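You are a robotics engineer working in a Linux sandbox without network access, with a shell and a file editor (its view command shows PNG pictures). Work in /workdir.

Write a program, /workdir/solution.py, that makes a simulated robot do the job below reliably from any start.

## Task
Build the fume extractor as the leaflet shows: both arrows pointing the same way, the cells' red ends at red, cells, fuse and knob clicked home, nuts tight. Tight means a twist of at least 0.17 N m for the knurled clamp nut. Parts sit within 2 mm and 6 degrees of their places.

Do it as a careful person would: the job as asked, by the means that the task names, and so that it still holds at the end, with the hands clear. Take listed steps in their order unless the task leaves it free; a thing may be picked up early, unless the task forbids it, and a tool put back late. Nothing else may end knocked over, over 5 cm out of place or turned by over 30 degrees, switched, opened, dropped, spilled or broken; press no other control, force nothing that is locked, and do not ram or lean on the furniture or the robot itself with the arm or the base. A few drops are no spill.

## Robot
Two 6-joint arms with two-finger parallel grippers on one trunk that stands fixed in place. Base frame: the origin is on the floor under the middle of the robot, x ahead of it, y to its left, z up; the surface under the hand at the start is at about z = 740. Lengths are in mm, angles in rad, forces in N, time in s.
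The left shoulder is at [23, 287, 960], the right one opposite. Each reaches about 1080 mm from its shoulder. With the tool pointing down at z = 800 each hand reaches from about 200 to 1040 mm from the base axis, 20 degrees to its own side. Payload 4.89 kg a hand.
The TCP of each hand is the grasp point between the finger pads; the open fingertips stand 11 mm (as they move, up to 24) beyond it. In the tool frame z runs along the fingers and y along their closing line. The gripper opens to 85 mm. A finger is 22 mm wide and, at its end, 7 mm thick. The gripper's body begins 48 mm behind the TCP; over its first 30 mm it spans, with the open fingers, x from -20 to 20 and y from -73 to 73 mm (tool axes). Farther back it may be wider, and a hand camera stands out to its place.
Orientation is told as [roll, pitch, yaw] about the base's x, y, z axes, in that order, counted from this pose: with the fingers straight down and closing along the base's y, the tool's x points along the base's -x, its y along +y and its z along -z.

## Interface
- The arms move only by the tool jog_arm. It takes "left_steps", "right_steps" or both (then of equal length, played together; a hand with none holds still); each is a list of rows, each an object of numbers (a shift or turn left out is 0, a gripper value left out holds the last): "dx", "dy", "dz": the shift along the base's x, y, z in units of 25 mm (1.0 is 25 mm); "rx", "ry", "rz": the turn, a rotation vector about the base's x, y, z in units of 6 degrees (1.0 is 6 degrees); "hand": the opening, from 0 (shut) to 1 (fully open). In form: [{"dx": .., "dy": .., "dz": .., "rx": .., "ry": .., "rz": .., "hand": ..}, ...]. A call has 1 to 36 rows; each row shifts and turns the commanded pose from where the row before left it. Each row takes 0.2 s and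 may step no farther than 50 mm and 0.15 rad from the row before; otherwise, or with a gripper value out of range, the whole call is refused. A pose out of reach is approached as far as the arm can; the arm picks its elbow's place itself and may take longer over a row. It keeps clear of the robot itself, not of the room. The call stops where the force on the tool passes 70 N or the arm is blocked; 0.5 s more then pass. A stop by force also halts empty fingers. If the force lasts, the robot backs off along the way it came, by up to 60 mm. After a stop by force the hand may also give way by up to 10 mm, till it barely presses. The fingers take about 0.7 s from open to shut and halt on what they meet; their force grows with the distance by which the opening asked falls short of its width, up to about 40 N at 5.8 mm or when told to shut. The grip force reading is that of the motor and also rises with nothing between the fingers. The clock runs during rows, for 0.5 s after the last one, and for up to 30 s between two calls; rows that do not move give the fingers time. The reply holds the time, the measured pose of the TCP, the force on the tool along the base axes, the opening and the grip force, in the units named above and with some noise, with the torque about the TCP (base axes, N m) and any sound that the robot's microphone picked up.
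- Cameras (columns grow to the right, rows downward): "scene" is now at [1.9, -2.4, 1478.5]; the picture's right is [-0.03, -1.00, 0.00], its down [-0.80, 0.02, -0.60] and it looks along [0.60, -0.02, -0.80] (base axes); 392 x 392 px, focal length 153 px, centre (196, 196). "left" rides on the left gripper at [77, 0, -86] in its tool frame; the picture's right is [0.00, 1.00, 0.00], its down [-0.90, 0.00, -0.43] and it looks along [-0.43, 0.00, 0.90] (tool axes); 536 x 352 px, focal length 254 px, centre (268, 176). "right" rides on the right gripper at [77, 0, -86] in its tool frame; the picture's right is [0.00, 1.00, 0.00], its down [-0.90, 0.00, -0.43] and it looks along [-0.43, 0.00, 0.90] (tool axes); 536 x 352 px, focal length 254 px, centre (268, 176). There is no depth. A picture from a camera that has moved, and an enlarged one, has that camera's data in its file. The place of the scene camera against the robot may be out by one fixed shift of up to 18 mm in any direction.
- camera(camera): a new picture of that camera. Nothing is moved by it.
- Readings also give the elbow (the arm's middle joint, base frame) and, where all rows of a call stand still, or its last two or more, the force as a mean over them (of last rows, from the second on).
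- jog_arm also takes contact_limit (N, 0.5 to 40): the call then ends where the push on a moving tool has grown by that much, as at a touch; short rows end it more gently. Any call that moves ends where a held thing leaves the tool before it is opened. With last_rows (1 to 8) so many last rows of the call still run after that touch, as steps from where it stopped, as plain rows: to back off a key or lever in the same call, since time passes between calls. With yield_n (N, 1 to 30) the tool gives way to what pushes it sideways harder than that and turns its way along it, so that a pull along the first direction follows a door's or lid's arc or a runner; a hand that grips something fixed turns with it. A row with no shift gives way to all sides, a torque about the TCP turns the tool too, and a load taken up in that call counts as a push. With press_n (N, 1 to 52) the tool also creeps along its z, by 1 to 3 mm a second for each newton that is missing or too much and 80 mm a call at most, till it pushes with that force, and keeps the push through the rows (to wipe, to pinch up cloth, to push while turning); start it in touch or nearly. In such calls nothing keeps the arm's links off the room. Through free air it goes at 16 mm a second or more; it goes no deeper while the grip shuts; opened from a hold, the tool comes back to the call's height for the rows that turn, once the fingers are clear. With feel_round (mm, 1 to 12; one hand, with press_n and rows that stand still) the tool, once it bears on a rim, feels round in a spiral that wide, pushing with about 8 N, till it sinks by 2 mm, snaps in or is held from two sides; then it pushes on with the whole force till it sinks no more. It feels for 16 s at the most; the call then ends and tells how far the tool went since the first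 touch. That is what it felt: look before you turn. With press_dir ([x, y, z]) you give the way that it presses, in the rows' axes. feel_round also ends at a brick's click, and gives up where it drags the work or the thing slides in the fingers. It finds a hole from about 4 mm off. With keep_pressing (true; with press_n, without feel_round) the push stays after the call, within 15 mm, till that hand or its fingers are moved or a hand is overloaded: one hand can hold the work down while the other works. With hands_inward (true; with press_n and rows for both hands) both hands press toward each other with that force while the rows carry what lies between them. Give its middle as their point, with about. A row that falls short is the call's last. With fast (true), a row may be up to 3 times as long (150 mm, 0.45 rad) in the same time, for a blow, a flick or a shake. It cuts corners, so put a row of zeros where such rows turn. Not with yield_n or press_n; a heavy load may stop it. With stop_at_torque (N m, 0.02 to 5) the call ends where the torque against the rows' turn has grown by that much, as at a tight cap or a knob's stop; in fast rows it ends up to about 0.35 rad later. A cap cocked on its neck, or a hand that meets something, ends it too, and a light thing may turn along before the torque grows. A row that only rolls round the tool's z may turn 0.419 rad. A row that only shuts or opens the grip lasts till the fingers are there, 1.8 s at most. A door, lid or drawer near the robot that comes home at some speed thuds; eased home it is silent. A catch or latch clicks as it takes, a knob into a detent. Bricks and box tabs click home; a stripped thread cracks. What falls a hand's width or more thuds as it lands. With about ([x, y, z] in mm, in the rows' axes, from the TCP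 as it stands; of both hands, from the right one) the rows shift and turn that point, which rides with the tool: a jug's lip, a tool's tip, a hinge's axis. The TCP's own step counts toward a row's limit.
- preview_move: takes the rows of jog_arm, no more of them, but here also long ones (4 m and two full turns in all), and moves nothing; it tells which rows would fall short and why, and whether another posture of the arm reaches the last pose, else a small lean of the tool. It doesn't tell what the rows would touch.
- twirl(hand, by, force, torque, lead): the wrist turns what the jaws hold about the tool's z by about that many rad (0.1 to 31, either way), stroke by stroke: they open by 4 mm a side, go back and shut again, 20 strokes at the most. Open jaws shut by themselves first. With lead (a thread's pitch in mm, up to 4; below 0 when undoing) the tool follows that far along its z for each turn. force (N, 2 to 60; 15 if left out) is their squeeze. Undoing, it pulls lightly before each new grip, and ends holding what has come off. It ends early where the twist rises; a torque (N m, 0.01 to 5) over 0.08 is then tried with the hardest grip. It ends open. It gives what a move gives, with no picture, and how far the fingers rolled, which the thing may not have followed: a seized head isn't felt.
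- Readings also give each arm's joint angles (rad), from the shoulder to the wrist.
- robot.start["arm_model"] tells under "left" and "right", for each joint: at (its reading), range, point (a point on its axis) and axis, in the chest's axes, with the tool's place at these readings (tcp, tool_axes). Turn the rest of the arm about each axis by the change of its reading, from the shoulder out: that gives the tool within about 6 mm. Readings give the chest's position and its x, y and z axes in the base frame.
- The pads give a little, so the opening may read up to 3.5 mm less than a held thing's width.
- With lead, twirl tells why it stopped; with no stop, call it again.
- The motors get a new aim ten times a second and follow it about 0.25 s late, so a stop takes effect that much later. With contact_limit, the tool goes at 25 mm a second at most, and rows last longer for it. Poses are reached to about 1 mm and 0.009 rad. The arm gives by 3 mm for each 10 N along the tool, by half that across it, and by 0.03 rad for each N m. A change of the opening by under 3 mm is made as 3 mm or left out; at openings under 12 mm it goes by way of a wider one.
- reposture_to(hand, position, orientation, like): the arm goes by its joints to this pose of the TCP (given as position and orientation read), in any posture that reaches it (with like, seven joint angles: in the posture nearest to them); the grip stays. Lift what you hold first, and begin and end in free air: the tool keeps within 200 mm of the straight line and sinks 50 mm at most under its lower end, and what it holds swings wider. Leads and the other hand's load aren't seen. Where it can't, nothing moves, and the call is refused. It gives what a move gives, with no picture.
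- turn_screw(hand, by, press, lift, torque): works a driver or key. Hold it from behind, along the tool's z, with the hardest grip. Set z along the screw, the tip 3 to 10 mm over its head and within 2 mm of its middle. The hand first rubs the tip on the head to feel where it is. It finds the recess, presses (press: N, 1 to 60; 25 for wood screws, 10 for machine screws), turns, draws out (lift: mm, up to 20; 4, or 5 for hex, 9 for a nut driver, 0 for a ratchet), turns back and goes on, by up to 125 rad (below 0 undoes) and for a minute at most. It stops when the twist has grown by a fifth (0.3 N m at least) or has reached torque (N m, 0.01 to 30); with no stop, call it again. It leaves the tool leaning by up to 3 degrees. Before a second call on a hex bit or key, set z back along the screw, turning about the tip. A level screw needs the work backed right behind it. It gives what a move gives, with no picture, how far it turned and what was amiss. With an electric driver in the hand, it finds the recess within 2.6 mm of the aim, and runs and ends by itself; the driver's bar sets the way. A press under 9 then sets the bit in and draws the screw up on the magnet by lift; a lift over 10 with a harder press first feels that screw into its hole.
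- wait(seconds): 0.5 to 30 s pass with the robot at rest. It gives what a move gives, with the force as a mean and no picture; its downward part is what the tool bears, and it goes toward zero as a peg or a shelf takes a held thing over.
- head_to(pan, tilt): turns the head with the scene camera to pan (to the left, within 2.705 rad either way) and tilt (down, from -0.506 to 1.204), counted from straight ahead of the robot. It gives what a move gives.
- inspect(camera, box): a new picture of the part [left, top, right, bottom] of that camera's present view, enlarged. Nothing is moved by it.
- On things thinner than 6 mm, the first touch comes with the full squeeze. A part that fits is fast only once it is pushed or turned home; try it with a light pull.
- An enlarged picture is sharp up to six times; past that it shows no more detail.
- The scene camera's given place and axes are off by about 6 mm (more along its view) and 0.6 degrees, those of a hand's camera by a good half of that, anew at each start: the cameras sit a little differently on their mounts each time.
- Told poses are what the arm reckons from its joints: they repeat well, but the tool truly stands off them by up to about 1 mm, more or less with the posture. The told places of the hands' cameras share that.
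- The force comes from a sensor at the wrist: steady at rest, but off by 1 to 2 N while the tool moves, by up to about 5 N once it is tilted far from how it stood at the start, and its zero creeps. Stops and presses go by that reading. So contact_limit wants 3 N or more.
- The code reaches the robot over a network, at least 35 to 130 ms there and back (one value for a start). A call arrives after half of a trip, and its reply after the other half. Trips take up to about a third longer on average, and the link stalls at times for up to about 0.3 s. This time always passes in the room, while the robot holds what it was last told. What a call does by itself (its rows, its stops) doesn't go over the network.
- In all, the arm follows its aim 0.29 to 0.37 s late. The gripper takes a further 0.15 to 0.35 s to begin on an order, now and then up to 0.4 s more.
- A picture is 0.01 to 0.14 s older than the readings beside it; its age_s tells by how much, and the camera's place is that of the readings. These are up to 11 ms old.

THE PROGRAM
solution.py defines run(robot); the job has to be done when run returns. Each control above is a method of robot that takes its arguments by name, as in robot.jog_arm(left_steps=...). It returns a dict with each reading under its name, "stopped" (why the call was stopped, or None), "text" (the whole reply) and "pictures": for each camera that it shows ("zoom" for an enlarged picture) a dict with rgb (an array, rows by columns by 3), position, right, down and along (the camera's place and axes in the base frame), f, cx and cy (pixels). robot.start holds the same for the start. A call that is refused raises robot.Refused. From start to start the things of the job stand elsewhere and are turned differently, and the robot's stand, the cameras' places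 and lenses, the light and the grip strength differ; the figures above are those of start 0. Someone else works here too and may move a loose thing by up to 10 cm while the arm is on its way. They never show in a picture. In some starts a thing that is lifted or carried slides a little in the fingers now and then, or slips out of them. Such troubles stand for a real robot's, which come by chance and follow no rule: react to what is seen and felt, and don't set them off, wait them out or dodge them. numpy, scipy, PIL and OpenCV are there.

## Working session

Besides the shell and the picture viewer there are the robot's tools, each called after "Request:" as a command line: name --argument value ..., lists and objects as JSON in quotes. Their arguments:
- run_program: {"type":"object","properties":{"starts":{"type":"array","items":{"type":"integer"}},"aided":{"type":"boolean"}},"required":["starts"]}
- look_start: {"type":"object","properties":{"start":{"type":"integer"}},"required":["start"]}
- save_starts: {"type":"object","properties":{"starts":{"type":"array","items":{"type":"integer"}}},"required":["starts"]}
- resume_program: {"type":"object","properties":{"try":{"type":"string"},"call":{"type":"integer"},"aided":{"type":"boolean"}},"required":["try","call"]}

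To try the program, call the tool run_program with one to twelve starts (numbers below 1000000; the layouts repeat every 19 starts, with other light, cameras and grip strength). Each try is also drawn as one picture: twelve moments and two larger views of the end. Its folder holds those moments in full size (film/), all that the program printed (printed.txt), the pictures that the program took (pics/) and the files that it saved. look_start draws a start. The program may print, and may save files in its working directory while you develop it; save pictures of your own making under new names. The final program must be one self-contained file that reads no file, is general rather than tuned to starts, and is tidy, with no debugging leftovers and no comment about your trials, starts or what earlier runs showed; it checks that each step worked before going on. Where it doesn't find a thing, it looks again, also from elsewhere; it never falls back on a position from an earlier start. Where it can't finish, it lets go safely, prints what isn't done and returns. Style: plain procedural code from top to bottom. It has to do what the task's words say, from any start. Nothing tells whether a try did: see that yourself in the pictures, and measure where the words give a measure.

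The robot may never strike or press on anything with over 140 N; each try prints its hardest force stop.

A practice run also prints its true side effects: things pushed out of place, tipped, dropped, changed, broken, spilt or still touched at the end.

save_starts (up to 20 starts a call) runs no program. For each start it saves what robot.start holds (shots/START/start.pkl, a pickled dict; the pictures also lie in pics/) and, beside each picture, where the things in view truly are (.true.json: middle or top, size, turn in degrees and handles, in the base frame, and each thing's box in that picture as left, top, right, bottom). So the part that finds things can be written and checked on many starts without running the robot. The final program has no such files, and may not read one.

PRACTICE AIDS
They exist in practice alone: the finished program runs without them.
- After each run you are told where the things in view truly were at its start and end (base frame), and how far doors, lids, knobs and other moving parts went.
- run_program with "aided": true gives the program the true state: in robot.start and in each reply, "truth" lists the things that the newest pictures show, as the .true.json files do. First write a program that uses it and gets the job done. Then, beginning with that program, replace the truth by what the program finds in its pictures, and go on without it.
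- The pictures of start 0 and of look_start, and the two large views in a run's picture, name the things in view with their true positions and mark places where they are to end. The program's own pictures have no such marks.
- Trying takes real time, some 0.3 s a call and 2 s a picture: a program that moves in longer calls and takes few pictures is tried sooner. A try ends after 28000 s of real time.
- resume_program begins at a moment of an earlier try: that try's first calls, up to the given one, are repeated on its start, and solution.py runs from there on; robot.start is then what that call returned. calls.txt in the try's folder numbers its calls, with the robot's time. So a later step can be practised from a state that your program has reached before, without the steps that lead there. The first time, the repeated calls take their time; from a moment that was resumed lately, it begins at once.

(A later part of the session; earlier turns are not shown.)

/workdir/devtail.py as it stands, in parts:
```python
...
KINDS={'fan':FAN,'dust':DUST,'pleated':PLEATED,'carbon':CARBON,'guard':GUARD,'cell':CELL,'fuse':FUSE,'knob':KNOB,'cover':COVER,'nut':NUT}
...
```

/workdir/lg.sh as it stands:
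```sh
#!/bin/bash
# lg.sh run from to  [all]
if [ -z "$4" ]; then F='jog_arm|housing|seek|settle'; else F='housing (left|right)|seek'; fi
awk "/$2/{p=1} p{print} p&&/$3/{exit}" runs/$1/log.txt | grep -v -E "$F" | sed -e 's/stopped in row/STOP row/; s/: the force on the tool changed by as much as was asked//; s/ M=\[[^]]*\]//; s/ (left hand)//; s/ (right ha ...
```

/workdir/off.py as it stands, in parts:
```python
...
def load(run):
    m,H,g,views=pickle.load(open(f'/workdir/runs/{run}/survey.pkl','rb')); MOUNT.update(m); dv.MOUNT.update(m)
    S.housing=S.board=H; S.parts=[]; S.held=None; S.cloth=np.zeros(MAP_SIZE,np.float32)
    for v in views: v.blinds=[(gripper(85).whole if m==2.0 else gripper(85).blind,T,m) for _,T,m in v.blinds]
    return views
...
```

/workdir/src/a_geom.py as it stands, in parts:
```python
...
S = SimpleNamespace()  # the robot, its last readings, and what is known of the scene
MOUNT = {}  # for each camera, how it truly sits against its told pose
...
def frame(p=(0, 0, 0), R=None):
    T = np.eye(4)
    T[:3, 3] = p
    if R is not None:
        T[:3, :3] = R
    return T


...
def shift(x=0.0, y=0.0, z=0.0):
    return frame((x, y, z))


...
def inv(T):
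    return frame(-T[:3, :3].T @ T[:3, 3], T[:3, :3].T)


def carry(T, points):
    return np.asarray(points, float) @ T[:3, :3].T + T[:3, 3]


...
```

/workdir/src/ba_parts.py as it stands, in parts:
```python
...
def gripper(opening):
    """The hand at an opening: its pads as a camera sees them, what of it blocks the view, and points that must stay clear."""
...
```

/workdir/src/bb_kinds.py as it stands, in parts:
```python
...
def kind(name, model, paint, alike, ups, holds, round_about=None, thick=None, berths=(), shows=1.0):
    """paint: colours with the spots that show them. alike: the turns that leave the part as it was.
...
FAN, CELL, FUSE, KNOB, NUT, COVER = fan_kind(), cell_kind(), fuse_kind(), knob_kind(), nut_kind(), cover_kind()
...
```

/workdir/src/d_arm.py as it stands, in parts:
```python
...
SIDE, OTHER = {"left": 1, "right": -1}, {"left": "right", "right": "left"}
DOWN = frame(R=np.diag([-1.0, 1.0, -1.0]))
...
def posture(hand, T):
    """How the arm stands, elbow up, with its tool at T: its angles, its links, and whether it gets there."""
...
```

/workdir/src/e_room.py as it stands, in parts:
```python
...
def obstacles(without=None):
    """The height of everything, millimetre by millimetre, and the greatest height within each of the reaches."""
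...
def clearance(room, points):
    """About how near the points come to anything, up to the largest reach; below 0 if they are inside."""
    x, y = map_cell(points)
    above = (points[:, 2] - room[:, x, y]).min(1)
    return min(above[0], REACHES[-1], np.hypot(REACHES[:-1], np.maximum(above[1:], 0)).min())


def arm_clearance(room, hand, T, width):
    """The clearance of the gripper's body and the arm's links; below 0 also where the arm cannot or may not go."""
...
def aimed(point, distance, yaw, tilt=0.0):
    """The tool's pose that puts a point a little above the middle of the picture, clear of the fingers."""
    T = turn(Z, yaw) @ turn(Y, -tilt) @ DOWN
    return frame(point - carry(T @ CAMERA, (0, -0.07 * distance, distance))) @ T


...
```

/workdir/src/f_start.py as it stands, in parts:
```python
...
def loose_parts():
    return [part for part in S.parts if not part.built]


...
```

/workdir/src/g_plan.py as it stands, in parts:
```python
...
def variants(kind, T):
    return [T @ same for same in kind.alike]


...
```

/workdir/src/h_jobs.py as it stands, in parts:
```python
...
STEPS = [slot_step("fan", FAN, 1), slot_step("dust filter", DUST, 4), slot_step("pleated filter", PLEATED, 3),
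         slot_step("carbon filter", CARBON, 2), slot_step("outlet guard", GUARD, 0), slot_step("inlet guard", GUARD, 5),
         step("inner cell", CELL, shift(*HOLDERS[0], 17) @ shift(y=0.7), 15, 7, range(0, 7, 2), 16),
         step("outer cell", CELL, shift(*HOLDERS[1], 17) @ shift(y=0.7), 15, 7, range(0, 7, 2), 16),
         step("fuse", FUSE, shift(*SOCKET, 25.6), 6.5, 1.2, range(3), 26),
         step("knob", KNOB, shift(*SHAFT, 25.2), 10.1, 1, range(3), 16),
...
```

Request:
run_program --starts '[4,14,5,11,0,3]'

```text
start 4: the program crashed; ended at 235 s after 183 calls; force stops 0; side effects: none; picture: runs/015_start4/film.png
truly, at the start (base frame, mm): wire guard middle [643.0, 255.0, 780.0], turned 0.0 degrees; dust filter middle [745.0, 255.0, 780.0], turned 0.0 degrees; pleated filter middle [835.0, 255.0, 780.0], turned 0.0 degrees; carbon filter middle [599.0, 255.0, 780.0], turned 0.0 degrees; fan insert middle [689.0, 329.0, 777.0], turned -141.0 degrees; wire guard middle [789.0, 255.0, 780.0], turned 0.0 degrees; duct cover middle [773.0, -79.0, 771.0], turned -76.0 degrees; lithium cell middle [685.0, -65.0, 763.0], turned -90.0 degrees; knurled clamp nut middle [557.0, -49.0, 751.0], turned -92.0 degrees; lithium cell middle [645.0, -65.0, 763.0], turned -90.0 degrees; knurled clamp nut middle [504.0, -96.0, 748.0], turned 145.0 degrees; flat fuse middle [561.0, 52.0, 742.0], turned -9.0 degrees; speed control knob middle [599.0, 3.0, 758.0], turned -90.0 degrees; yellow towel middle [711.0, 481.0, 762.0], its own corners [[763.0, 593.0, 747.0], [667.0, 580.0, 741.0], [650.0, 523.0, 749.0], [789.0, 389.0, 741.0]], 20% lying open; extractor housing middle [723.0, 95.0, 787.0], turned -90.0 degrees; teal t-shirt middle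 [668.0, -479.0, 786.0], its own corners (two of the hem, then the upper outer ends) [[569.0, -436.0, 742.0], [601.0, -454.0, 741.0], [571.0, -518.0, 770.0], [571.0, -504.0, 744.0]], the middle of its top edge [726.0, -500.0, 818.0], 12% lying open
truly, at the end (base frame, mm): wire guard middle [643.0, 255.0, 780.0], turned 0.0 degrees; dust filter middle [745.0, 255.0, 780.0], turned 0.0 degrees; pleated filter middle [835.0, 255.0, 780.0], turned 0.0 degrees; carbon filter middle [599.0, 255.0, 780.0], turned 0.0 degrees; fan insert middle [689.0, 329.0, 777.0], turned -141.0 degrees; wire guard middle [789.0, 255.0, 780.0], turned 0.0 degrees; duct cover middle [773.0, -79.0, 771.0], turned -76.0 degrees; lithium cell middle [685.0, -65.0, 763.0], turned -90.0 degrees; knurled clamp nut middle [557.0, -49.0, 751.0], turned -92.0 degrees; lithium cell middle [645.0, -65.0, 763.0], turned -90.0 degrees; knurled clamp nut middle [504.0, -96.0, 748.0], turned 145.0 degrees; flat fuse middle [561.0, 52.0, 742.0], turned -9.0 degrees; speed control knob middle [599.0, 3.0, 758.0], turned -90.0 degrees; extractor housing middle [723.0, 95.0, 787.0], turned -90.0 degrees; yellow towel middle [711.0, 481.0, 762.0], its own corners [[763.0, 593.0, 747.0], [667.0, 580.0, 741.0], [650.0, 523.0, 749.0], [789.0, 389.0, 741.0]], 20% lying open; extractor kit board middle [721.0, 95.0, 752.0], turned -90.0 degrees
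t 234 real 307 notes survey(fuse) slide(fuse) turn_over(fuse) survey(fuse) slide(fuse) turn_over(fuse) survey(fuse) slide(fuse) turn_over(fuse) survey(fuse)
Traceback (most recent call last):
  File "solution.py", line 1757, in run
    print([STEPS[k].name for k in todo if not build_in(STEPS[k])])
                                              ~~~~~~~~^^^^^^^^^^
  File "solution.py", line 1740, in build_in
    log('=======',job.name); before=[id(p) for p in S.parts if p.built]; r=_bi(job)
                                                                           ~~~^^^^^
  File "solution.py", line 1627, in build_in
    survey(job.kind)
    ~~~~~~^^^^^^^^^^
  File "solution.py", line 1732, in g
    if name=='survey' and sum(n.startswith('survey') for n in _N.notes)>getattr(_N,'most',6): raise SystemError('too many surveys')
                                                                                              ^^^^^^^^^^^^^^^^^^^^^^^^^^^^^^^^^^^^^
SystemError: too many surveys

start 14: the program crashed; ended at 591 s after 377 calls; force stops 0; side effects: none; picture: runs/015_start14/film.png
truly, at the start (base frame, mm): wire guard middle [593.0, 205.0, 780.0], turned 0.0 degrees; dust filter middle [695.0, 205.0, 780.0], turned 0.0 degrees; pleated filter middle [785.0, 205.0, 780.0], turned 0.0 degrees; carbon filter middle [549.0, 205.0, 780.0], turned 0.0 degrees; fan insert middle [642.0, 248.0, 780.0], turned 68.0 degrees; wire guard middle [739.0, 205.0, 780.0], turned 0.0 degrees; duct cover middle [756.0, -143.0, 769.0], turned 92.0 degrees; lithium cell middle [680.0, -93.0, 759.0], turned -84.0 degrees; lithium cell middle [595.0, -115.0, 763.0], turned -90.0 degrees; flat fuse middle [564.0, -16.0, 752.0], turned 42.0 degrees; yellow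 towel middle [661.0, 431.0, 762.0], its own corners [[713.0, 542.0, 747.0], [617.0, 530.0, 741.0], [600.0, 473.0, 749.0], [739.0, 339.0, 741.0]], 20% lying open; teal t-shirt middle [618.0, -529.0, 786.0], its own corners (two of the hem, then the upper outer ends) [[519.0, -486.0, 742.0], [551.0, -505.0, 741.0], [521.0, -569.0, 770.0], [521.0, -554.0, 744.0]], the middle of its top edge [676.0, -550.0, 818.0], 12% lying open; extractor housing middle [673.0, 45.0, 787.0], turned -90.0 degrees; extractor kit board middle [671.0, 45.0, 752.0], turned -90.0 degrees; extractor leaflet middle [937.0, 24.0, 873.0], turned -91.0 degrees
truly, at the end (base frame, mm): wire guard middle [593.0, 205.0, 780.0], turned 0.0 degrees; dust filter middle [695.0, 205.0, 780.0], turned 0.0 degrees; pleated filter middle [785.0, 205.0, 780.0], turned 0.0 degrees; carbon filter middle [549.0, 205.0, 780.0], turned 0.0 degrees; fan insert middle [642.0, 248.0, 780.0], turned 68.0 degrees; wire guard middle [739.0, 205.0, 780.0], turned 0.0 degrees; duct cover middle [756.0, -143.0, 769.0], turned 91.0 degrees; lithium cell middle [612.0, 81.0, 768.0], turned -90.0 degrees; knurled clamp nut middle [475.0, -85.0, 748.0], turned 36.0 degrees; lithium cell middle [645.0, 81.0, 768.0], turned -91.0 degrees; knurled clamp nut middle [508.0, -188.0, 748.0], turned 18.0 degrees; flat fuse middle [564.0, -16.0, 752.0], turned 40.0 degrees; speed control knob middle [549.0, -47.0, 758.0], turned -90.0 degrees; yellow towel middle [661.0, 431.0, 762.0], its own corners [[713.0, 542.0, 747.0], [617.0, 530.0, 741.0], [600.0, 473.0, 749.0], [739.0, 339.0, 741.0]], 20% lying open; extractor housing middle [673.0, 45.0, 787.0], turned -90.0 degrees; extractor kit board middle [671.0, 45.0, 752.0], turned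 -90.0 degrees
t 586 real 622 notes survey(cell) put_down(cell) turn_over(cell) slide(fuse) turn_over(fuse) study(fuse) survey(fuse) slide(fuse) turn_over(fuse) study(fuse) survey(fuse) slide(fuse) turn_over(fuse) study(fuse) survey(fuse)
Traceback (most recent call last):
  File "solution.py", line 1757, in run
    print([STEPS[k].name for k in todo if not build_in(STEPS[k])])
                                              ~~~~~~~~^^^^^^^^^^
  File "solution.py", line 1740, in build_in
    log('=======',job.name); before=[id(p) for p in S.parts if p.built]; r=_bi(job)
                                                                           ~~~^^^^^
  File "solution.py", line 1627, in build_in
    survey(job.kind)
    ~~~~~~^^^^^^^^^^
  File "solution.py", line 1732, in g
    if name=='survey' and sum(n.startswith('survey') for n in _N.notes)>getattr(_N,'most',6): raise SystemError('too many surveys')
                                                                                              ^^^^^^^^^^^^^^^^^^^^^^^^^^^^^^^^^^^^^
SystemError: too many surveys

start 5: the program ran to its end; ended at 758 s after 299 calls; force stops 0; side effects: none; picture: runs/015_start5/film.png
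truly, at the start (base frame, mm): wire guard middle [543.0, 55.0, 780.0], turned 0.0 degrees; dust filter middle [645.0, 55.0, 780.0], turned 0.0 degrees; pleated filter middle [735.0, 55.0, 780.0], turned 0.0 degrees; carbon filter middle [499.0, 55.0, 780.0], turned 0.0 degrees; fan insert middle [589.0, 112.0, 780.0], turned -115.0 degrees; wire guard middle [689.0, 55.0, 780.0], turned 0.0 degrees; duct cover middle [689.0, -265.0, 771.0], turned 0.0 degrees; lithium cell middle [586.0, -265.0, 763.0], turned -90.0 degrees; knurled clamp nut middle [461.0, -238.0, 749.0], turned -10.0 degrees; lithium cell middle [524.0, -252.0, 759.0], turned -32.0 degrees; knurled clamp nut middle [444.0, -364.0, 748.0], turned -56.0 degrees; flat fuse middle [435.0, -110.0, 742.0], turned 179.0 degrees; speed control knob middle [438.0, -200.0, 748.0], turned -89.0 degrees; extractor housing middle [623.0, -105.0, 787.0], turned -90.0 degrees; extractor kit board middle [621.0, -105.0, 752.0], turned -90.0 degrees; yellow towel middle [611.0, 281.0, 762.0], its own corners [[663.0, 392.0, 747.0], [567.0, 380.0, 741.0], [550.0, 323.0, 749.0], [689.0, 189.0, 741.0]], 20% lying open
truly, at the end (base frame, mm): wire guard middle [543.0, 55.0, 780.0], turned 0.0 degrees; dust filter middle [645.0, 55.0, 780.0], turned 0.0 degrees; pleated filter middle [735.0, 55.0, 780.0], turned 0.0 degrees; carbon filter middle [499.0, 55.0, 780.0], turned 0.0 degrees; fan insert middle [589.0, 112.0, 780.0], turned -115.0 degrees; wire guard middle [689.0, 55.0, 780.0], turned 0.0 degrees; duct cover middle [654.0, -105.0, 829.0], turned 90.0 degrees; lithium cell middle [595.0, -69.0, 768.0], turned -90.0 degrees; knurled clamp nut middle [615.0, -163.0, 828.0], turned 67.0 degrees; lithium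 cell middle [562.0, -69.0, 768.0], turned -90.0 degrees; knurled clamp nut middle [694.0, -47.0, 828.0], turned 106.0 degrees; flat fuse middle [435.0, -110.0, 742.0], turned 179.0 degrees; speed control knob middle [438.0, -200.0, 748.0], turned -89.0 degrees; teal t-shirt middle [568.0, -679.0, 786.0], its own corners (two of the hem, then the upper outer ends) [[469.0, -636.0, 742.0], [501.0, -654.0, 741.0], [471.0, -718.0, 770.0], [471.0, -704.0, 744.0]], the middle of its top edge [626.0, -700.0, 818.0], 12% lying open; yellow towel middle [611.0, 281.0, 762.0], its own corners [[663.0, 392.0, 747.0], [567.0, 380.0, 741.0], [550.0, 323.0, 749.0], [689.0, 189.0, 741.0]], 20% lying open
[]
t 758 real 814 notes survey(cell) put_down(cell) turn_over(cell)

start 11: the program ran to its end; ended at 957 s after 473 calls; force stops 0; side effects: none; picture: runs/015_start11/film.png
truly, at the start (base frame, mm): wire guard middle [693.0, 105.0, 780.0], turned 0.0 degrees; dust filter middle [795.0, 105.0, 780.0], turned 0.0 degrees; pleated filter middle [885.0, 105.0, 780.0], turned 0.0 degrees; carbon filter middle [649.0, 105.0, 780.0], turned 0.0 degrees; fan insert middle [868.0, 218.0, 752.0], turned 178.0 degrees; wire guard middle [839.0, 105.0, 780.0], turned 0.0 degrees; duct cover middle [839.0, -215.0, 771.0], turned 0.0 degrees; lithium cell middle [736.0, -215.0, 763.0], turned -90.0 degrees; knurled clamp nut middle [589.0, -192.0, 748.0], turned -153.0 degrees; lithium cell middle [696.0, -215.0, 763.0], turned -90.0 degrees; knurled clamp nut middle [575.0, -272.0, 748.0], turned -13.0 degrees; flat fuse middle [544.0, -78.0, 742.0], turned 52.0 degrees; speed control knob middle [554.0, -138.0, 748.0], turned 76.0 degrees
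truly, at the end (base frame, mm): wire guard middle [693.0, 105.0, 780.0], turned 0.0 degrees; dust filter middle [795.0, 105.0, 780.0], turned 0.0 degrees; pleated filter middle [885.0, 105.0, 780.0], turned 0.0 degrees; carbon filter middle [649.0, 105.0, 780.0], turned 0.0 degrees; fan insert middle [868.0, 218.0, 752.0], turned 178.0 degrees; wire guard middle [839.0, 105.0, 780.0], turned 0.0 degrees; duct cover middle [805.0, -55.0, 829.0], turned 90.0 degrees; lithium cell middle [736.0, -215.0, 763.0], turned -90.0 degrees; knurled clamp nut middle [483.0, -54.0, 748.0], turned -76.0 degrees; lithium cell middle [696.0, -215.0, 763.0], turned -90.0 degrees; knurled clamp nut middle [765.0, -113.0, 828.0], turned 84.0 degrees; flat fuse middle [723.0, -83.0, 786.0], turned 91.0 degrees; speed control knob middle [554.0, -138.0, 748.0], turned 76.0 degrees; teal t-shirt middle [718.0, -629.0, 786.0], its own corners (two of the hem, then the upper outer ends) [[619.0, -586.0, 742.0], [651.0, -604.0, 741.0], [621.0, -668.0, 770.0], [621.0, -654.0, 744.0]], the middle of its top edge [776.0, -650.0, 818.0], 12% lying open; yellow towel middle [761.0, 331.0, 762.0], its own corners [[813.0, 443.0, 746.0], [717.0, 430.0, 741.0], [700.0, 373.0, 749.0], [839.0, 239.0, 741.0]], 20% lying open
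['far nut']
t 957 real 793 notes survey(fuse) fasten(fuse) put_down(nut) turn_over(nut) put_down(nut) turn_over(nut) put_down(nut) turn_over(nut) put_down(nut) turn_over(nut) put_down(nut) turn_over(nut) put_down(nut) turn_over(nut) put_down(nut) turn_over(nut) put_down(nut) turn_over(nut) put_down(nut) turn_over(nut) put_down(nut) turn_over(nut) put_down(nut) turn_over(nut) put_down(nut) turn_over(nut) put_down(nut) turn_over(nut) put_down(nut) turn_over(nut) put_down(nut) turn_over(nut) put_down(nut) turn_over(nut)

start 0: the program crashed; ended at 475 s after 344 calls; force stops 0; side effects: none; picture: runs/015_start0/film.png
truly, at the start (base frame, mm): wire guard middle [543.0, 105.0, 780.0], turned 0.0 degrees; dust filter middle [645.0, 105.0, 780.0], turned 0.0 degrees; pleated filter middle [735.0, 105.0, 780.0], turned 0.0 degrees; carbon filter middle [499.0, 105.0, 780.0], turned 0.0 degrees; fan insert middle [752.0, 209.0, 752.0], turned -99.0 degrees; wire guard middle [689.0, 105.0, 780.0], turned 0.0 degrees; duct cover middle [665.0, -228.0, 770.0], turned -84.0 degrees; lithium cell middle [585.0, -215.0, 763.0], turned -90.0 degrees; knurled clamp nut middle [458.0, -212.0, 751.0], turned -76.0 degrees; lithium cell middle [545.0, -215.0, 763.0], turned -90.0 degrees; knurled clamp nut middle [411.0, -266.0, 748.0], turned 175.0 degrees; flat fuse middle [499.0, -95.0, 761.0], turned -90.0 degrees; speed control knob middle [450.0, -111.0, 748.0], turned -102.0 degrees; extractor housing middle [623.0, -55.0, 787.0], turned -90.0 degrees; yellow towel middle [611.0, 331.0, 762.0], its own corners [[663.0, 442.0, 747.0], [567.0, 430.0, 741.0], [550.0, 373.0, 749.0], [689.0, 239.0, 741.0]], 20% lying open; extractor kit board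 middle [621.0, -55.0, 752.0], turned -90.0 degrees
truly, at the end (base frame, mm): wire guard middle [543.0, 105.0, 780.0], turned 0.0 degrees; dust filter middle [645.0, 105.0, 780.0], turned 0.0 degrees; pleated filter middle [735.0, 105.0, 780.0], turned 0.0 degrees; carbon filter middle [499.0, 105.0, 780.0], turned 0.0 degrees; fan insert middle [752.0, 209.0, 752.0], turned -99.0 degrees; wire guard middle [689.0, 105.0, 780.0], turned 0.0 degrees; duct cover middle [655.0, -55.0, 829.0], turned 90.0 degrees; lithium cell middle [585.0, -215.0, 763.0], turned -90.0 degrees; knurled clamp nut middle [444.0, -202.0, 750.0], turned -65.0 degrees; lithium cell middle [545.0, -215.0, 763.0], turned -90.0 degrees; speed control knob middle [450.0, -111.0, 748.0], turned -102.0 degrees; extractor housing middle [623.0, -55.0, 787.0], turned -90.0 degrees; yellow towel middle [611.0, 331.0, 762.0], its own corners [[663.0, 442.0, 747.0], [567.0, 430.0, 741.0], [550.0, 373.0, 749.0], [689.0, 239.0, 741.0]], 20% lying open; extractor kit board middle [621.0, -55.0, 752.0], turned -90.0 degrees; extractor leaflet middle [887.0, -46.0, 873.0], turned -89.0 degrees; teal t-shirt middle [568.0, -629.0, 786.0], its own corners (two of the hem, then the upper outer ends) [[469.0, -586.0, 742.0], [501.0, -605.0, 741.0], [471.0, -669.0, 770.0], [471.0, -654.0, 744.0]], the middle of its top edge [626.0, -650.0, 818.0], 12% lying open
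t 468 real 558 notes survey(cover) take(nut) put_down(nut) turn_over(nut) study(nut) survey(nut) study(nut) survey(nut) study(nut) survey(nut)
Traceback (most recent call last):
  File "solution.py", line 1757, in run
    print([STEPS[k].name for k in todo if not build_in(STEPS[k])])
                                              ~~~~~~~~^^^^^^^^^^
  File "solution.py", line 1740, in build_in
    log('=======',job.name); before=[id(p) for p in S.parts if p.built]; r=_bi(job)
                                                                           ~~~^^^^^
  File "solution.py", line 1627, in build_in
    survey(job.kind)
    ~~~~~~^^^^^^^^^^
  File "solution.py", line 1732, in g
    if name=='survey' and sum(n.startswith('survey') for n in _N.notes)>getattr(_N,'most',6): raise SystemError('too many surveys')
                                                                                              ^^^^^^^^^^^^^^^^^^^^^^^^^^^^^^^^^^^^^
SystemError: too many surveys

start 3: the program ran to its end; ended at 240 s after 161 calls; force stops 0; side effects: none; picture: runs/015_start3/film.png
truly, at the start (base frame, mm): wire guard middle [643.0, 155.0, 780.0], turned 0.0 degrees; dust filter middle [745.0, 155.0, 780.0], turned 0.0 degrees; pleated filter middle [835.0, 155.0, 780.0], turned 0.0 degrees; carbon filter middle [599.0, 155.0, 780.0], turned 0.0 degrees; fan insert middle [836.0, 62.0, 780.0], turned -12.0 degrees; wire guard middle [789.0, 155.0, 780.0], turned 0.0 degrees; duct cover middle [781.0, -215.0, 767.0], turned 98.0 degrees; lithium cell middle [685.0, -165.0, 763.0], turned -90.0 degrees; knurled clamp nut middle [599.0, -145.0, 758.0], turned -90.0 degrees; lithium cell middle [645.0, -165.0, 763.0], turned -90.0 degrees; knurled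 clamp nut middle [507.0, -199.0, 748.0], turned -102.0 degrees; flat fuse middle [573.0, -33.0, 752.0], turned 115.0 degrees; speed control knob middle [520.0, -51.0, 748.0], turned 112.0 degrees; extractor housing middle [723.0, -5.0, 787.0], turned -90.0 degrees; extractor kit board middle [721.0, -5.0, 752.0], turned -90.0 degrees; yellow towel middle [711.0, 381.0, 762.0], its own corners [[763.0, 492.0, 747.0], [667.0, 480.0, 741.0], [650.0, 423.0, 749.0], [789.0, 289.0, 741.0]], 20% lying open
truly, at the end (base frame, mm): wire guard middle [643.0, 155.0, 780.0], turned 0.0 degrees; dust filter middle [745.0, 155.0, 780.0], turned 0.0 degrees; pleated filter middle [835.0, 155.0, 780.0], turned 0.0 degrees; carbon filter middle [599.0, 155.0, 780.0], turned 0.0 degrees; fan insert middle [836.0, 62.0, 780.0], turned -12.0 degrees; wire guard middle [789.0, 155.0, 780.0], turned 0.0 degrees; duct cover middle [781.0, -215.0, 767.0], turned 98.0 degrees; lithium cell middle [685.0, -165.0, 763.0], turned -90.0 degrees; knurled clamp nut middle [599.0, -145.0, 758.0], turned -90.0 degrees; lithium cell middle [645.0, -165.0, 763.0], turned -90.0 degrees; knurled clamp nut middle [507.0, -199.0, 748.0], turned -102.0 degrees; flat fuse middle [673.0, -33.0, 786.0], turned 91.0 degrees; speed control knob middle [674.0, -63.0, 784.0], turned -160.0 degrees; teal t-shirt middle [668.0, -579.0, 786.0], its own corners (two of the hem, then the upper outer ends) [[569.0, -536.0, 742.0], [601.0, -555.0, 741.0], [571.0, -619.0, 770.0], [571.0, -604.0, 744.0]], the middle of its top edge [726.0, -600.0, 818.0], 12% lying open; yellow towel middle [711.0, 381.0, 762.0], its own corners [[763.0, 492.0, 747.0], [667.0, 480.0, 741.0], [650.0, 423.0, 749.0], [789.0, 289.0,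 741.0]], 20% lying open
[]
t 240 real 256 notes survey(fuse) fasten(fuse)
```

```bash
cd /workdir; W=200 ./lg.sh 015_start4 '>> turn_over' '>> survey' all | head -30; echo; W=200 ./lg.sh 015_start14 '======= fuse' '>> survey' all | head -40; echo; W=200 ./lg.sh 015_start0 '======= near nut' '>> survey' all | head -70
```

```text
[  82.5 c57] >> turn_over fuse
[  82.5 c57] plan fuse 0.1s None
[  82.5 c57] plan fuse 0.1s None
[  82.5 c57] plan fuse 0.2s None
[  82.5 c57] plan fuse 0.1s None
[  82.5 c57] >> slide fuse
[  82.5 c57] << slide False
[  82.5 c57] << turn_over False
[  82.5 c57] >> survey fuse

[ 275.4 c177] ======= fuse
[ 275.4 c177] >> study fuse
[ 282.3 c178]    jog_arm 14  r p=[-113.2  -61.5   75.6] o=[  0.  -15.1   0.1] F=[0.1, 0.9, -0.6] w=30.0 g=0.1 
[ 286.1 c180]    jog_arm 14  r p=[-108.7  -56.7   74.2] o=[  0.1 -14.9 -90.2] F=[0.0, 0.2, -0.1] w=30.0 g=0.1 
[ 286.1 c181] settle fuse w 0.87 sup 0.89 col 0.98 n 402 moved [-0.61 -0.1  -0.69 -0.37 -2.22  0.14] o050_fuse.jpg
[ 286.1 c181] recognise fuse 2 w 0.87 sup 0.89 col 0.98 n 402 at [-109.41  -60.79    1.16] up [ 1.    0.01 -0.02] 0.4s o051_r_fuse.jpg
[ 286.1 c181] recognise fuse 2 w 0.87 sup 0.89 col 0.98 n 402 at [-109.41  -60.79    1.16] up [ 1.    0.01 -0.02] 1.4s o052_r_fuse.jpg
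[ 286.1 c181] << study True
[ 286.1 c181] plan fuse 0.3s None
[ 286.1 c181] >> turn_over fuse
[ 286.1 c181] plan fuse 0.1s None
[ 286.1 c181] plan fuse 0.1s None
[ 286.1 c181] plan fuse 0.1s None
[ 286.1 c181] plan fuse 0.1s None
[ 286.1 c181] >> slide fuse
[ 293.9 c182]    jog_arm 16  r p=[-109.9  -59.7   68.1] o=[-0.1  0.1 30.1] F=[0.1, -0.1, -0.1] w=0.0 g=34.5 
[ 296.4 c183]    jog_arm 9 {'cl': 10} r p=[-109.6  -61.5   33.7] o=[-0.1  0.1 30.1] F=[0.2, -0.2, 0.3] w=0.0 g=35.2 
[ 299.1 c184]    jog_arm 11 {'cl': 3} r p=[-109.6  -60.3   27.4] o=[-0.1  0.1 30.1] F=[0.2, -0.1, 0.6] w=0.0 g=33.3 STOP row 11
[ 303.3 c185]    jog_arm 17 {'press_n': 3} r p=[ -84.3 -102.9   22.8] o=[ 0.1  0.  30.1] F=[-1.0, 2.0, 2.5] w=0.0 g=33.0 
[ 304.4 c186]    jog_arm 2  r p=[ -84.2 -103.4   35.2] o=[-0.1  0.1 30.1] F=[0.3, -0.3, -0.1] w=0.0 g=34.4 
[ 304.4 c186] << slide True
[ 304.4 c186] << turn_over True
[ 304.4 c186] >> study fuse
[ 305.7 c187]    jog_arm 1  r p=[ -84.1 -103.5   50.5] o=[-0.1  0.1 30.1] F=[0.1, -0.3, -0.2] w=0.0 g=34.9 
[ 307.8 c188]    jog_arm 7  r p=[ -88.8 -102.5   74.5] o=[  0.1 -15.1   0.1] F=[-0.3, 0.5, -1.0] w=0.0 g=34.7 
[ 311.6 c190]    jog_arm 14  r p=[-84.4 -99.4  73.6] o=[ -0.1 -14.9 -90.1] F=[-0.2, -0.1, -0.4] w=0.0 g=34.3 
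[ 311.6 c191] settle fuse w 0.00 sup 0.00 col 0.00 n 406 moved [ 0.49 -0.33  0.74 -0.55  0.41  0.54] o053_fuse.jpg
[ 311.6 c191] recognise fuse 2 w 0.00 sup 0.00 col 0.00 n 0 at [ -87.37 -104.04  -11.55] up [ 1.  0. -0.] 0.1s o054_r_fuse.jpg
[ 311.6 c191] recognise fuse 2 w 0.00 sup 0.27 col 0.00 n 295 at [-76.63 -87.02   1.91] up [ 0.97  0.17 -0.19] 1.7s o055_r_fuse.jpg
[ 311.6 c191] << study False
[ 311.6 c191] >> survey fuse

[ 138.3 c96] ======= near nut
[ 138.3 c96] >> study nut
[ 145.2 c97]    jog_arm 14  r p=[-196.7 -210.7   73.7] o=[-0.1 -0.1  0. ] F=[0.2, 0.3, 0.3] w=24.1 g=0.2 
[ 149.0 c99]    jog_arm 14  r p=[-209.9 -203.3   73.9] o=[ -0.1 -14.9 -89.7] F=[1.1, -0.1, 0.8] w=24.1 g=0.1 
[ 149.0 c100] settle nut w 0.91 sup 0.92 col 0.99 n 325 moved [-1.32  0.02 -1.23 -0.08 -0.07 -0.24] o029_nut.jpg
[ 149.0 c100] recognise nut 2 w 0.91 sup 0.92 col 0.99 n 325 at [-211.75 -211.19   -2.98] up [-0. -0.  1.] 0.4s o030_r_nut.jpg
[ 149.0 c100] recognise nut 2 w 0.91 sup 0.92 col 0.99 n 325 at [-211.75 -211.19   -2.98] up [-0. -0.  1.] 1.7s o031_r_nut.jpg
[ 149.0 c100] << study True
[ 149.0 c100] plan nut 0.2s cost 4.0 right hold 0/10 take 2.0 short 0 wide 35
[ 149.0 c100] >> take nut
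[ 154.9 c101]    jog_arm 13  r p=[-212.  -211.6   75.1] o=[ 0.1  0.2 10.2] F=[0.0, 0.5, -0.1] w=34.6 g=0.0 
[ 157.7 c102]    jog_arm 10 {'cl': 10} r p=[-212.2 -210.7   38.9] o=[ 0.  -0.3 10.1] F=[-0.1, 0.3, 0.2] w=34.6 g=0.1 
[ 157.7 c103] settle nut w 0.00 sup 0.04 col 0.00 n 159 moved [-0.24 -0.05  0.    0.   -0.   -0.  ] o032_nut.jpg
[ 157.7 c103] << take False
[ 157.7 c103] >> study nut
[ 159.0 c104]    jog_arm 1  r p=[-212.7 -210.7   53.1] o=[ 0.  -0.3 10.1] F=[-0.4, 0.4, -0.5] w=34.6 g=0.0 
[ 160.7 c105]    jog_arm 5  r p=[-170.5 -156.8   77.7] o=[ -0.1 -14.7   0.4] F=[0.2, -0.6, 0.4] w=34.6 g=0.1 
[ 164.5 c107]    jog_arm 14  r p=[-165.  -149.1   77.2] o=[ -0.1 -15.2 -90.2] F=[0.9, -0.1, 0.7] w=34.6 g=0.0 
[ 164.5 c108] settle nut w 0.90 sup 0.90 col 1.00 n 353 moved [-0.62  0.49  1.04 -0.3  -0.23 -1.25] o033_nut.jpg
[ 164.5 c108] recognise nut 2 w 0.90 sup 0.90 col 1.00 n 353 at [-165.1  -156.63    0.3 ] up [ 0.99 -0.12 -0.  ] 0.8s o034_r_nut.jpg
[ 164.5 c108] recognise nut 2 w 0.90 sup 0.90 col 1.00 n 353 at [-165.1  -156.63    0.3 ] up [ 0.99 -0.12 -0.  ] 1.7s o035_r_nut.jpg
[ 164.5 c108] << study True
[ 164.5 c108] plan nut 0.1s None
[ 164.5 c108] >> turn_over nut
[ 164.5 c108] plan nut 0.4s None
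[ 164.5 c108] plan nut 0.2s None
[ 164.5 c108] plan nut 0.3s None
[ 164.5 c108] plan nut 1.5s cost 35.9 left hold 10/10 take 9.5 short 0 wide 35
[ 164.5 c108] >> take nut
[ 175.3 c109]    jog_arm 25  r p=[-161.4 -400.7  404. ] o=[  0.1 -34.8  67.7] F=[-1.4, 0.9, -2.2] w=85.0 g=0.1 
[ 179.1 c110]    jog_arm 15  l p=[-188.8 -157.    75.4] o=[ -7.6 -29.9  17.7] F=[-1.0, 0.6, -0.5] w=35.3 g=0.0 
[ 181.9 c111]    jog_arm 10 {'cl': 10} l p=[-188.4 -157.7   39.1] o=[ -8.3 -29.8  17.9] F=[-1.0, 0.3, 0.3] w=35.3 g=0.1 
[ 181.9 c112] settle nut w 0.93 sup 0.95 col 0.97 n 159 moved [ 0.22 -0.08 -0.4   0.03  0.03  0.02] o036_nut.jpg
[ 182.9 c113]    jog_arm 1  l p=[-185.6 -157.8   34.5] o=[ -8.3 -29.7  17.9] F=[-0.9, 0.4, -0.1] w=35.3 g=0.0 
[ 185.1 c114]    jog_arm 7 {'cl': 6} l p=[-178.6 -157.2   22.8] o=[ -7.6 -29.4  17.5] F=[-0.7, 0.4, -0.2] w=35.3 g=0.0 
[ 186.6 c115]    jog_arm 1  l p=[-178.8 -157.1   23.1] o=[ -7.6 -29.4  17.5] F=[-1.0, 0.1, -0.2] w=22.4 g=40.1 
[ 188.1 c116]    jog_arm 4  l p=[-178.7 -157.1   45. ] o=[ -7.6 -29.4  17.5] F=[-0.9, 0.4, -0.8] w=22.4 g=40.2 
[ 188.1 c116] << take True
[ 188.1 c116] >> put_down nut
[ 190.9 c117]    jog_arm 23  l p=[-210.8 -142.9   47.9] o=[ 31.5 -19.7 -40.4] F=[-0.6, -0.4, -0.8] w=22.4 g=39.9 left hand out of reach, approached as far as the arm can: row 8 (row 8: the arm would m
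[ 192.3 c118]    jog_arm 1  l p=[-210.8 -142.8   47.9] o=[ 31.5 -19.7 -40.3] F=[-0.5, -0.1, -0.8] w=35.3 g=0.0 
[ 193.2 c119]    jog_arm 3  l p=[-210.8 -142.8   47.9] o=[ 31.5 -19.7 -40.3] F=[-0.6, -0.3, -0.6] w=35.3 g=0.0 left hand out of reach, approached as far as the arm can: row 1 (row 1: the arm would mee
[ 193.2 c119] << put_down None
[ 193.2 c119] << turn_over True
[ 193.2 c119] >> study nut
[ 194.5 c120]    jog_arm 1  l p=[-210.7 -142.8   62.1] o=[ 31.5 -19.7 -40.3] F=[-0.8, -0.1, -0.8] w=35.3 g=0.1 
[ 198.6 c121]    jog_arm 17  l p=[-161.9  398.5  403.4] o=[  0.2 -35.2 -68.2] F=[-1.2, 0.2, 0.0] w=85.0 g=0.2 
[ 202.1 c122]    jog_arm 13  r p=[-203.5 -137.6  103.1] o=[  0.1 -15.1   0.4] F=[0.1, -0.8, 0.8] w=85.0 g=0.1 
[ 205.8 c124]    jog_arm 14  r p=[-194.3 -130.5  102.9] o=[  0.  -15.3 -90.1] F=[0.5, -0.2, 0.8] w=85.0 g=0.1 
[ 205.8 c125] settle nut w 0.05 sup 0.16 col 0.31 n 350 moved [ 0.66  0.41  1.04  1.31 -0.48  0.25] o037_nut.jpg
[ 205.8 c125] recognise nut 2 w 0.15 sup 0.26 col 0.59 n 358 at [-184.67 -145.72   13.66] up [0.82 0.58 0.03] 0.5s o038_r_nut.jpg
[ 205.8 c125] recognise nut 2 w 0.52 sup 0.55 col 0.94 n 325 at [-176.83 -146.53   -2.66] up [ 0.09 -0.28  0.95] 1.8s o039_r_nut.jpg
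[ 211.8 c126]    jog_arm 14  r p=[-183.3 -146.9   73.8] o=[ -0.2 -14.8  -0.2] F=[0.2, -0.1, 1.1] w=85.0 g=0.0 
[ 215.6 c128]    jog_arm 14  r p=[-176.4 -140.1   74.3] o=[  0.4 -15.1 -90.1] F=[0.9, -0.4, 0.7] w=85.0 g=0.1 
[ 215.6 c129] settle nut w 0.47 sup 0.53 col 0.89 n 332 moved [ 0.5   0.43  0.36  2.05 -1.21  4.64] o040_nut.jpg
[ 215.6 c129] recognise nut 2 w 0.43 sup 0.48 col 0.89 n 318 at [-176.33 -147.27   -3.83] up [ 0.1  -0.28  0.95] 0.4s o041_r_nut.jpg
[ 215.6 c129] recognise nut 2 w 0.46 sup 0.49 col 0.93 n 325 at [-176.86 -146.96   -3.37] up [ 0.01 -0.29  0.96] 1.7s o042_r_nut.jpg
[ 215.6 c129] << study False
[ 215.6 c129] >> survey nut
```

```bash
cd /workdir && W=170 ./lg.sh 015_start11 '======= far nut' 'xxxx' | head -70
```

```text
[ 434.8 c199] ======= far nut
[ 434.8 c199] >> study nut
[ 444.9 c203] recognise nut 2 w 0.78 sup 0.78 col 1.00 n 454 at [-184.01 -136.89   -3.17] up [-0. -0. -1.] 0.4s o067_r_nut.jpg
[ 444.9 c203] recognise nut 2 w 0.78 sup 0.78 col 1.00 n 454 at [-184.01 -136.9    -3.17] up [-0. -0. -1.] 1.5s o068_r_nut.jpg
[ 444.9 c203] << study True
[ 444.9 c203] plan nut 0.1s None
[ 444.9 c203] >> turn_over nut
[ 444.9 c203] plan nut 0.7s None
[ 444.9 c203] plan nut 0.7s cost 29.8 right hold 6/10 take 11.0 short 0 wide 35
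[ 444.9 c203] >> take nut
[ 460.7 c210] << take True
[ 460.7 c210] >> put_down nut
[ 475.4 c217] << put_down None
[ 475.4 c217] << turn_over True
[ 475.4 c217] >> study nut
[ 482.5 c222] recognise nut 2 w 0.84 sup 0.85 col 0.99 n 384 at [-287.82   -4.74    0.08] up [-0.14  0.99 -0.  ] 0.4s o071_r_nut.jpg
[ 482.5 c222] recognise nut 2 w 0.85 sup 0.85 col 1.00 n 384 at [-287.82   -4.74    0.08] up [ 0.99  0.14 -0.  ] 1.5s o072_r_nut.jpg
[ 482.5 c222] << study True
[ 482.5 c222] plan nut 0.1s None
[ 482.5 c222] >> turn_over nut
[ 482.5 c222] plan nut 0.3s None
[ 482.5 c222] plan nut 0.3s None
[ 482.5 c222] plan nut 0.3s None
[ 482.5 c222] plan nut 1.9s cost 35.4 right hold 10/10 take 9.2 short 0 wide 35
[ 482.5 c222] >> take nut
[ 500.8 c229] << take True
[ 500.8 c229] >> put_down nut
[ 512.0 c234] << put_down None
[ 512.0 c234] << turn_over True
[ 512.0 c234] >> study nut
[ 519.2 c239] recognise nut 2 w 0.86 sup 0.86 col 1.00 n 318 at [-289.22    0.11   -2.69] up [0. 0. 1.] 0.4s o075_r_nut.jpg
[ 519.2 c239] recognise nut 2 w 0.85 sup 0.86 col 0.99 n 318 at [-289.22    0.11   -2.69] up [-0.  0.  1.] 2.0s o076_r_nut.jpg
[ 519.2 c239] << study True
[ 519.2 c239] plan nut 0.1s None
[ 519.2 c239] >> turn_over nut
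[ 519.2 c239] plan nut 0.1s cost 4.0 right hold 0/10 take 2.0 short 0 wide 35
[ 519.2 c239] >> take nut
[ 534.6 c246] << take True
[ 534.6 c246] >> put_down nut
[ 543.6 c251] << put_down None
[ 543.6 c251] << turn_over True
[ 543.6 c251] >> study nut
[ 550.8 c256] recognise nut 2 w 0.83 sup 0.83 col 1.00 n 318 at [-289.01    0.33   -2.92] up [-0.01  0.    1.  ] 0.7s o079_r_nut.jpg
[ 550.8 c256] recognise nut 2 w 0.83 sup 0.83 col 1.00 n 318 at [-289.01    0.33   -2.92] up [-0.   -0.01  1.  ] 1.5s o080_r_nut.jpg
[ 550.8 c256] << study True
[ 550.8 c256] plan nut 0.1s None
[ 550.8 c256] >> turn_over nut
[ 550.8 c256] plan nut 0.1s cost 4.0 right hold 0/10 take 2.0 short 0 wide 35
[ 550.8 c256] >> take nut
[ 565.9 c263] << take True
[ 565.9 c263] >> put_down nut
[ 575.0 c268] << put_down None
[ 575.0 c268] << turn_over True
[ 575.0 c268] >> study nut
[ 582.2 c273] recognise nut 2 w 0.85 sup 0.85 col 1.00 n 318 at [-290.53   -0.07   -2.7 ] up [0. 0. 1.] 0.4s o083_r_nut.jpg
[ 582.2 c273] recognise nut 2 w 0.84 sup 0.85 col 0.99 n 318 at [-290.53   -0.07   -2.7 ] up [-0.  0.  1.] 1.5s o084_r_nut.jpg
[ 582.2 c273] << study True
[ 582.2 c273] plan nut 0.1s None
[ 582.2 c273] >> turn_over nut
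[ 582.2 c273] plan nut 0.1s cost 4.0 right hold 0/10 take 2.0 short 0 wide 35
[ 582.2 c273] >> take nut
[ 597.9 c280] << take True
[ 597.9 c280] >> put_down nut
[ 606.9 c285] << put_down None
[ 606.9 c285] << turn_over True
[ 606.9 c285] >> study nut
[ 614.1 c290] recognise nut 2 w 0.88 sup 0.88 col 1.00 n 318 at [-289.29   -0.25   -2.79] up [-0.  0.  1.] 0.4s o087_r_nut.jpg
[ 614.1 c290] recognise nut 2 w 0.88 sup 0.88 col 1.00 n 318 at [-289.29   -0.24   -2.79] up [-0. -0.  1.] 1.5s o088_r_nut.jpg
[ 614.1 c290] << study True
[ 614.1 c290] plan nut 0.1s None
```

```bash
cd /workdir && grep -n "S.board =\|S.board = " src/*.py; grep -h -o "out of reach.*" runs/01[245]_*/log.txt | sed 's/[0-9]\+/N/g' | sort | uniq -c | sort -rn | cut -c1-300 | head; grep "c117\]" runs/015_start0/log.txt | cut -c1-700; cat > st.py <<'E'
exec(open("/workdir/plans.py").read().rsplit("if __"+"name__",1)[0])
def state(run,n):
    d=pickle.load(open(f'/workdir/runs/{run}/state{n}.pkl','rb')); vars(S).update(d['S']); S.robot=SimpleNamespace(start=d['start']); MOUNT.update(d['MOUNT'])
    S.parts=[SimpleNamespace(**{**p,'kind':KINDS[p['kind']]}) for p in d['parts']]
E
python3 - <<'E'
exec(open('/workdir/st.py').read())
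state('015_start11',13)
part=[p for p in loose_parts() if p.kind is NUT][0]; job=STEPS[12]; room=obstacles(part); way=NUT.holds[0]
for hand in SIDE:
  for P in variants(NUT,S.housing@job.seat)[:12:2]:
    T=P@way.G; a=posture(hand,T); print(hand,round(a.span),a.good,posture(hand,shift(z=90)@T).good,round(posture(hand,shift(z=90)@T).span),a.angles,clearance(room,carry(T,gripper(23).fingers)),arm_clearance(room,hand,T,35))
for p in S.parts: print(p.kind.name,p.built,p.T is not None and carry(inv(S.housing)@p.T,p.kind.middle))
E
```

```text
src/e_room.py:233:    S.housing = S.board = S.sites[hand] = S.housing @ nudge(x[6:])
src/f_start.py:29:    S.housing = S.board = np.eye(4)
src/f_start.py:40:    S.housing = S.board = found
      2 out of reach, approached as far as the arm can: row N (row N: the arm would meet the other arm; short by N.N mm and N.N rad)
[ 190.9 c117]    jog_arm 23  l p=[-210.8 -142.9   47.9] o=[ 31.5 -19.7 -40.4] F=[-0.6, -0.4, -0.8] M=[0.1, -0.11, -0.02] w=22.4 g=39.9 left hand out of reach, approached as far as the arm can: row 8 (row 8: the arm would meet the other arm; short by 3.0 mm and 0.087 rad)
left 790 True False 810 [-0.34 -0.   -0.   -1.23] 5.851435916987384 9
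left 790 True False 810 [-0.34 -0.   -0.   -0.19] 5.9049628140639925 9
left 790 True False 810 [-0.34 -0.   -0.    0.86] 5.853470354878709 9
left 790 True False 810 [-0.34 -0.   -0.    1.91] 5.851435916987384 9
left 790 False False 810 [-0.34 -0.   -0.    2.95] 5.9049628140639925 -1.0
left 790 True False 810 [-0.34 -0.   -0.   -2.28] 5.853470354878709 9
right 792 True False 812 [ 0.34  0.   -0.   -1.91] 5.851435916987384 9
right 792 True False 812 [ 0.34  0.   -0.   -0.87] 5.9049628140639925 9
right 792 True False 812 [ 0.34  0.   -0.    0.18] 5.853470354878709 9
right 792 True False 812 [ 0.34  0.   -0.    1.23] 5.851435916987384 9
right 792 True False 812 [ 0.34  0.   -0.    2.27] 5.9049628140639925 9
right 792 False False 812 [ 0.34  0.   -0.   -2.96] 5.853470354878709 -1.0
fan False [ 94.94 272.72   2.69]
dust filter False [ 21.87 159.98  29.98]
pleated filter False [111.88 159.85  29.97]
carbon filter False [-123.81  158.88   29.61]
wire guard False [-79.9  159.13  29.98]
wire guard False [ 65.8  160.04  30.23]
cell False [ -36.94 -159.36   10.35]
cell False [ -77.55 -159.07    9.02]
fuse True [-49.88 -27.68  35.18]
knob False [-218.43  -82.98   -1.88]
cover True [32.22  0.47 78.19]
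nut True [ -7.7  -58.39  76.86]
nut False [-289.82    0.54   -2.95]
```

```bash
cd /workdir && grep -l "out of reach" runs/01*/log.txt; grep -h "out of reach" runs/01*/log.txt | cut -c1-330; python3 - <<'E'
exec(open('/workdir/st.py').read())
state('015_start0',11)
def spine(hand,T):
    arm=posture(hand,T); sh=np.add(S.robot.start["arm_model"][hand]["point"][0], S.robot.start["chest position"])
    return [np.linspace(a,b,20) for a,b in [(sh,arm.links[0][0])]+arm.links+[(carry(T,(0,0,-172)),carry(T,(0,0,0)))]]
R=Rotation.from_euler('xyz',[31.5,-19.7,-40.4],degrees=True).as_matrix()
L=frame(carry(S.housing,(-210.8,-142.9,47.9)),R)@DOWN
P=aimed(carry(S.board, 70 * Z), 650, 68, 35)
a,b=spine('left',L),spine('right',P)
print(np.array([[np.linalg.norm(u[:,None]-v[None],axis=2).min() for v in b] for u in a]).round())
print([u[[0,-1]].round().tolist() for u in a]); print([u[[0,-1]].round().tolist() for u in b])
E
```

```text
runs/015_start0/log.txt
[ 190.9 c117]    jog_arm 23  l p=[-210.8 -142.9   47.9] o=[ 31.5 -19.7 -40.4] F=[-0.6, -0.4, -0.8] M=[0.1, -0.11, -0.02] w=22.4 g=39.9 left hand out of reach, approached as far as the arm can: row 8 (row 8: the arm would meet the other arm; short by 3.0 mm and 0.087 rad)
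[ 193.2 c119]    jog_arm 3  l p=[-210.8 -142.8   47.9] o=[ 31.5 -19.7 -40.3] F=[-0.6, -0.3, -0.6] M=[0.09, -0.1, -0.03] w=35.3 g=0.0 left hand out of reach, approached as far as the arm can: row 1 (row 1: the arm would meet the other arm; short by 5.0 mm and 0.0 rad)
[[546. 548. 690. 675. 731. 663.]
 [431. 529. 576. 570. 553. 413.]
 [307. 490. 543. 535. 532. 407.]
 [278. 467. 473. 468. 449. 320.]
 [267. 448. 459. 454. 439. 316.]
 [318. 536. 524. 521. 487. 342.]]
[[[60.0, 420.0, 960.0], [209.0, 151.0, 1253.0]], [[209.0, 151.0, 1253.0], [346.0, -97.0, 982.0]], [[364.0, -87.0, 982.0], [229.0, -162.0, 982.0]], [[219.0, -144.0, 980.0], [277.0, -249.0, 993.0]], [[266.0, -253.0, 1009.0], [316.0, -234.0, 937.0]], [[316.0, -234.0, 937.0], [412.0, -198.0, 799.0]]]
[[[60.0, -420.0, 960.0], [-29.0, -330.0, 1366.0]], [[-29.0, -330.0, 1366.0], [247.0, -609.0, 1379.0]], [[232.0, -623.0, 1379.0], [342.0, -515.0, 1379.0]], [[328.0, -501.0, 1384.0], [410.0, -583.0, 1352.0]], [[405.0, -594.0, 1369.0], [425.0, -546.0, 1295.0]], [[425.0, -546.0, 1295.0], [462.0, -454.0, 1154.0]]]
```

```bash
cd /workdir && cat > solution.py <<'E'
import numpy as np
from scipy.spatial.transform import Rotation
def run(robot):
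    s=robot.start; np.set_printoptions(suppress=True,precision=2)
    for k in s:
        if k.startswith(('left_','right_')): print(k,s[k])
    print(list(s))
    for rows in ([{'dx':-1}],[{'dx':1}],[{'dy':1}],[{'dy':-1}],[{'dz':1}],[{'dz':-1}],[{'dz':4}],[{'rz':2}],[{'rz':-2}]):
        print(rows,robot.preview_move(left_steps=rows)['text'][:260].replace('\n',' | '))
    r=robot.jog_arm(right_steps=[{'dy':-1.9,'dz':0.3}]*3); print(r['right_position'])
    for rows in ([{'dx':-1}],[{'dy':-1}],[{'dz':1}],[{'rz':-2}]):
        print(rows,robot.preview_move(left_steps=rows)['text'][:260].replace('\n',' | '))
E
python3 - <<'E'
import pickle
d=pickle.load(open('/workdir/runs/015_start0/state11.pkl','rb')); print(d['start']['arm_model'])
E
```

```text
{'left': {'at': [0.26965, 0.10856, 0.0, 1.57289, 1.6818, 1.57097, 0.26983], 'range': [[-2.96706, 2.96706], [-1.65806, 1.95477], [0.0, 0.0], [0.03491, 2.86234], [-1.15192, 4.76475], [-2.96706, 2.96706], [-3.05433, 3.05433]], 'point': [[60.0, 420.0, 0.0], [23.2, 287.0, 0.0], [23.2, 287.0, 0.0], [102.5, 401.0, 422.5], [478.0, 297.2, 379.3], [444.2, 174.8, 379.3], [540.6, 148.1, 279.3]], 'axis': [[0.0, 0.0, -1.0], [0.2664, 0.9639, 0.0], [0.0, 0.0, 0.0], [0.2664, 0.9639, 0.0], [-0.2664, -0.9639, 0.0], [0.9639, -0.2664, 0.0005], [-0.0005, 0.0, 1.0]], 'slides': [False, False, False, False, False, False, False], 'tcp': [540.7, 148.1, 137.3], 'tool_axes': [[-1.0, -0.0001, -0.0005], [-0.0001, 1.0, 0.0], [0.0005, 0.0, -1.0]]}, 'right': {'at': [0.03578, 0.04328, 0.0, 1.7188, 1.76208, 1.57149, 0.03543], 'range': [[-2.96706, 2.96706], [-1.65806, 1.95477], [0.0, 0.0], [0.03491, 2.86234], [-1.15192, 4.76475], [-2.96706, 2.96706], [-3.05433, 3.05433]], 'point': [[60.0, -420.0, 0.0], [55.1, -282.1, 0.0], [55.1, -282.1, 0.0], [78.1, -412.4, 424.6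], [462.7, -398.6, 350.1], [458.2, -271.7, 350.1], [558.1, -268.2, 250.1]], 'axis': [[0.0, 0.0, 1.0], [-0.0357, 0.9994, 0.0], [0.0, 0.0, 0.0], [-0.0357, 0.9994, 0.0], [0.0357, -0.9994, 0.0], [-0.9994, -0.0357, -0.0001], [0.0001, -0.0006, -1.0]], 'slides': [False, False, False, False, False, False, False], 'tcp': [558.2, -268.3, 108.1], 'tool_axes': [[-1.0, -0.0003, -0.0001], [-0.0003, 1.0, -0.0006], [0.0001, -0.0006, -1.0]]}}
```

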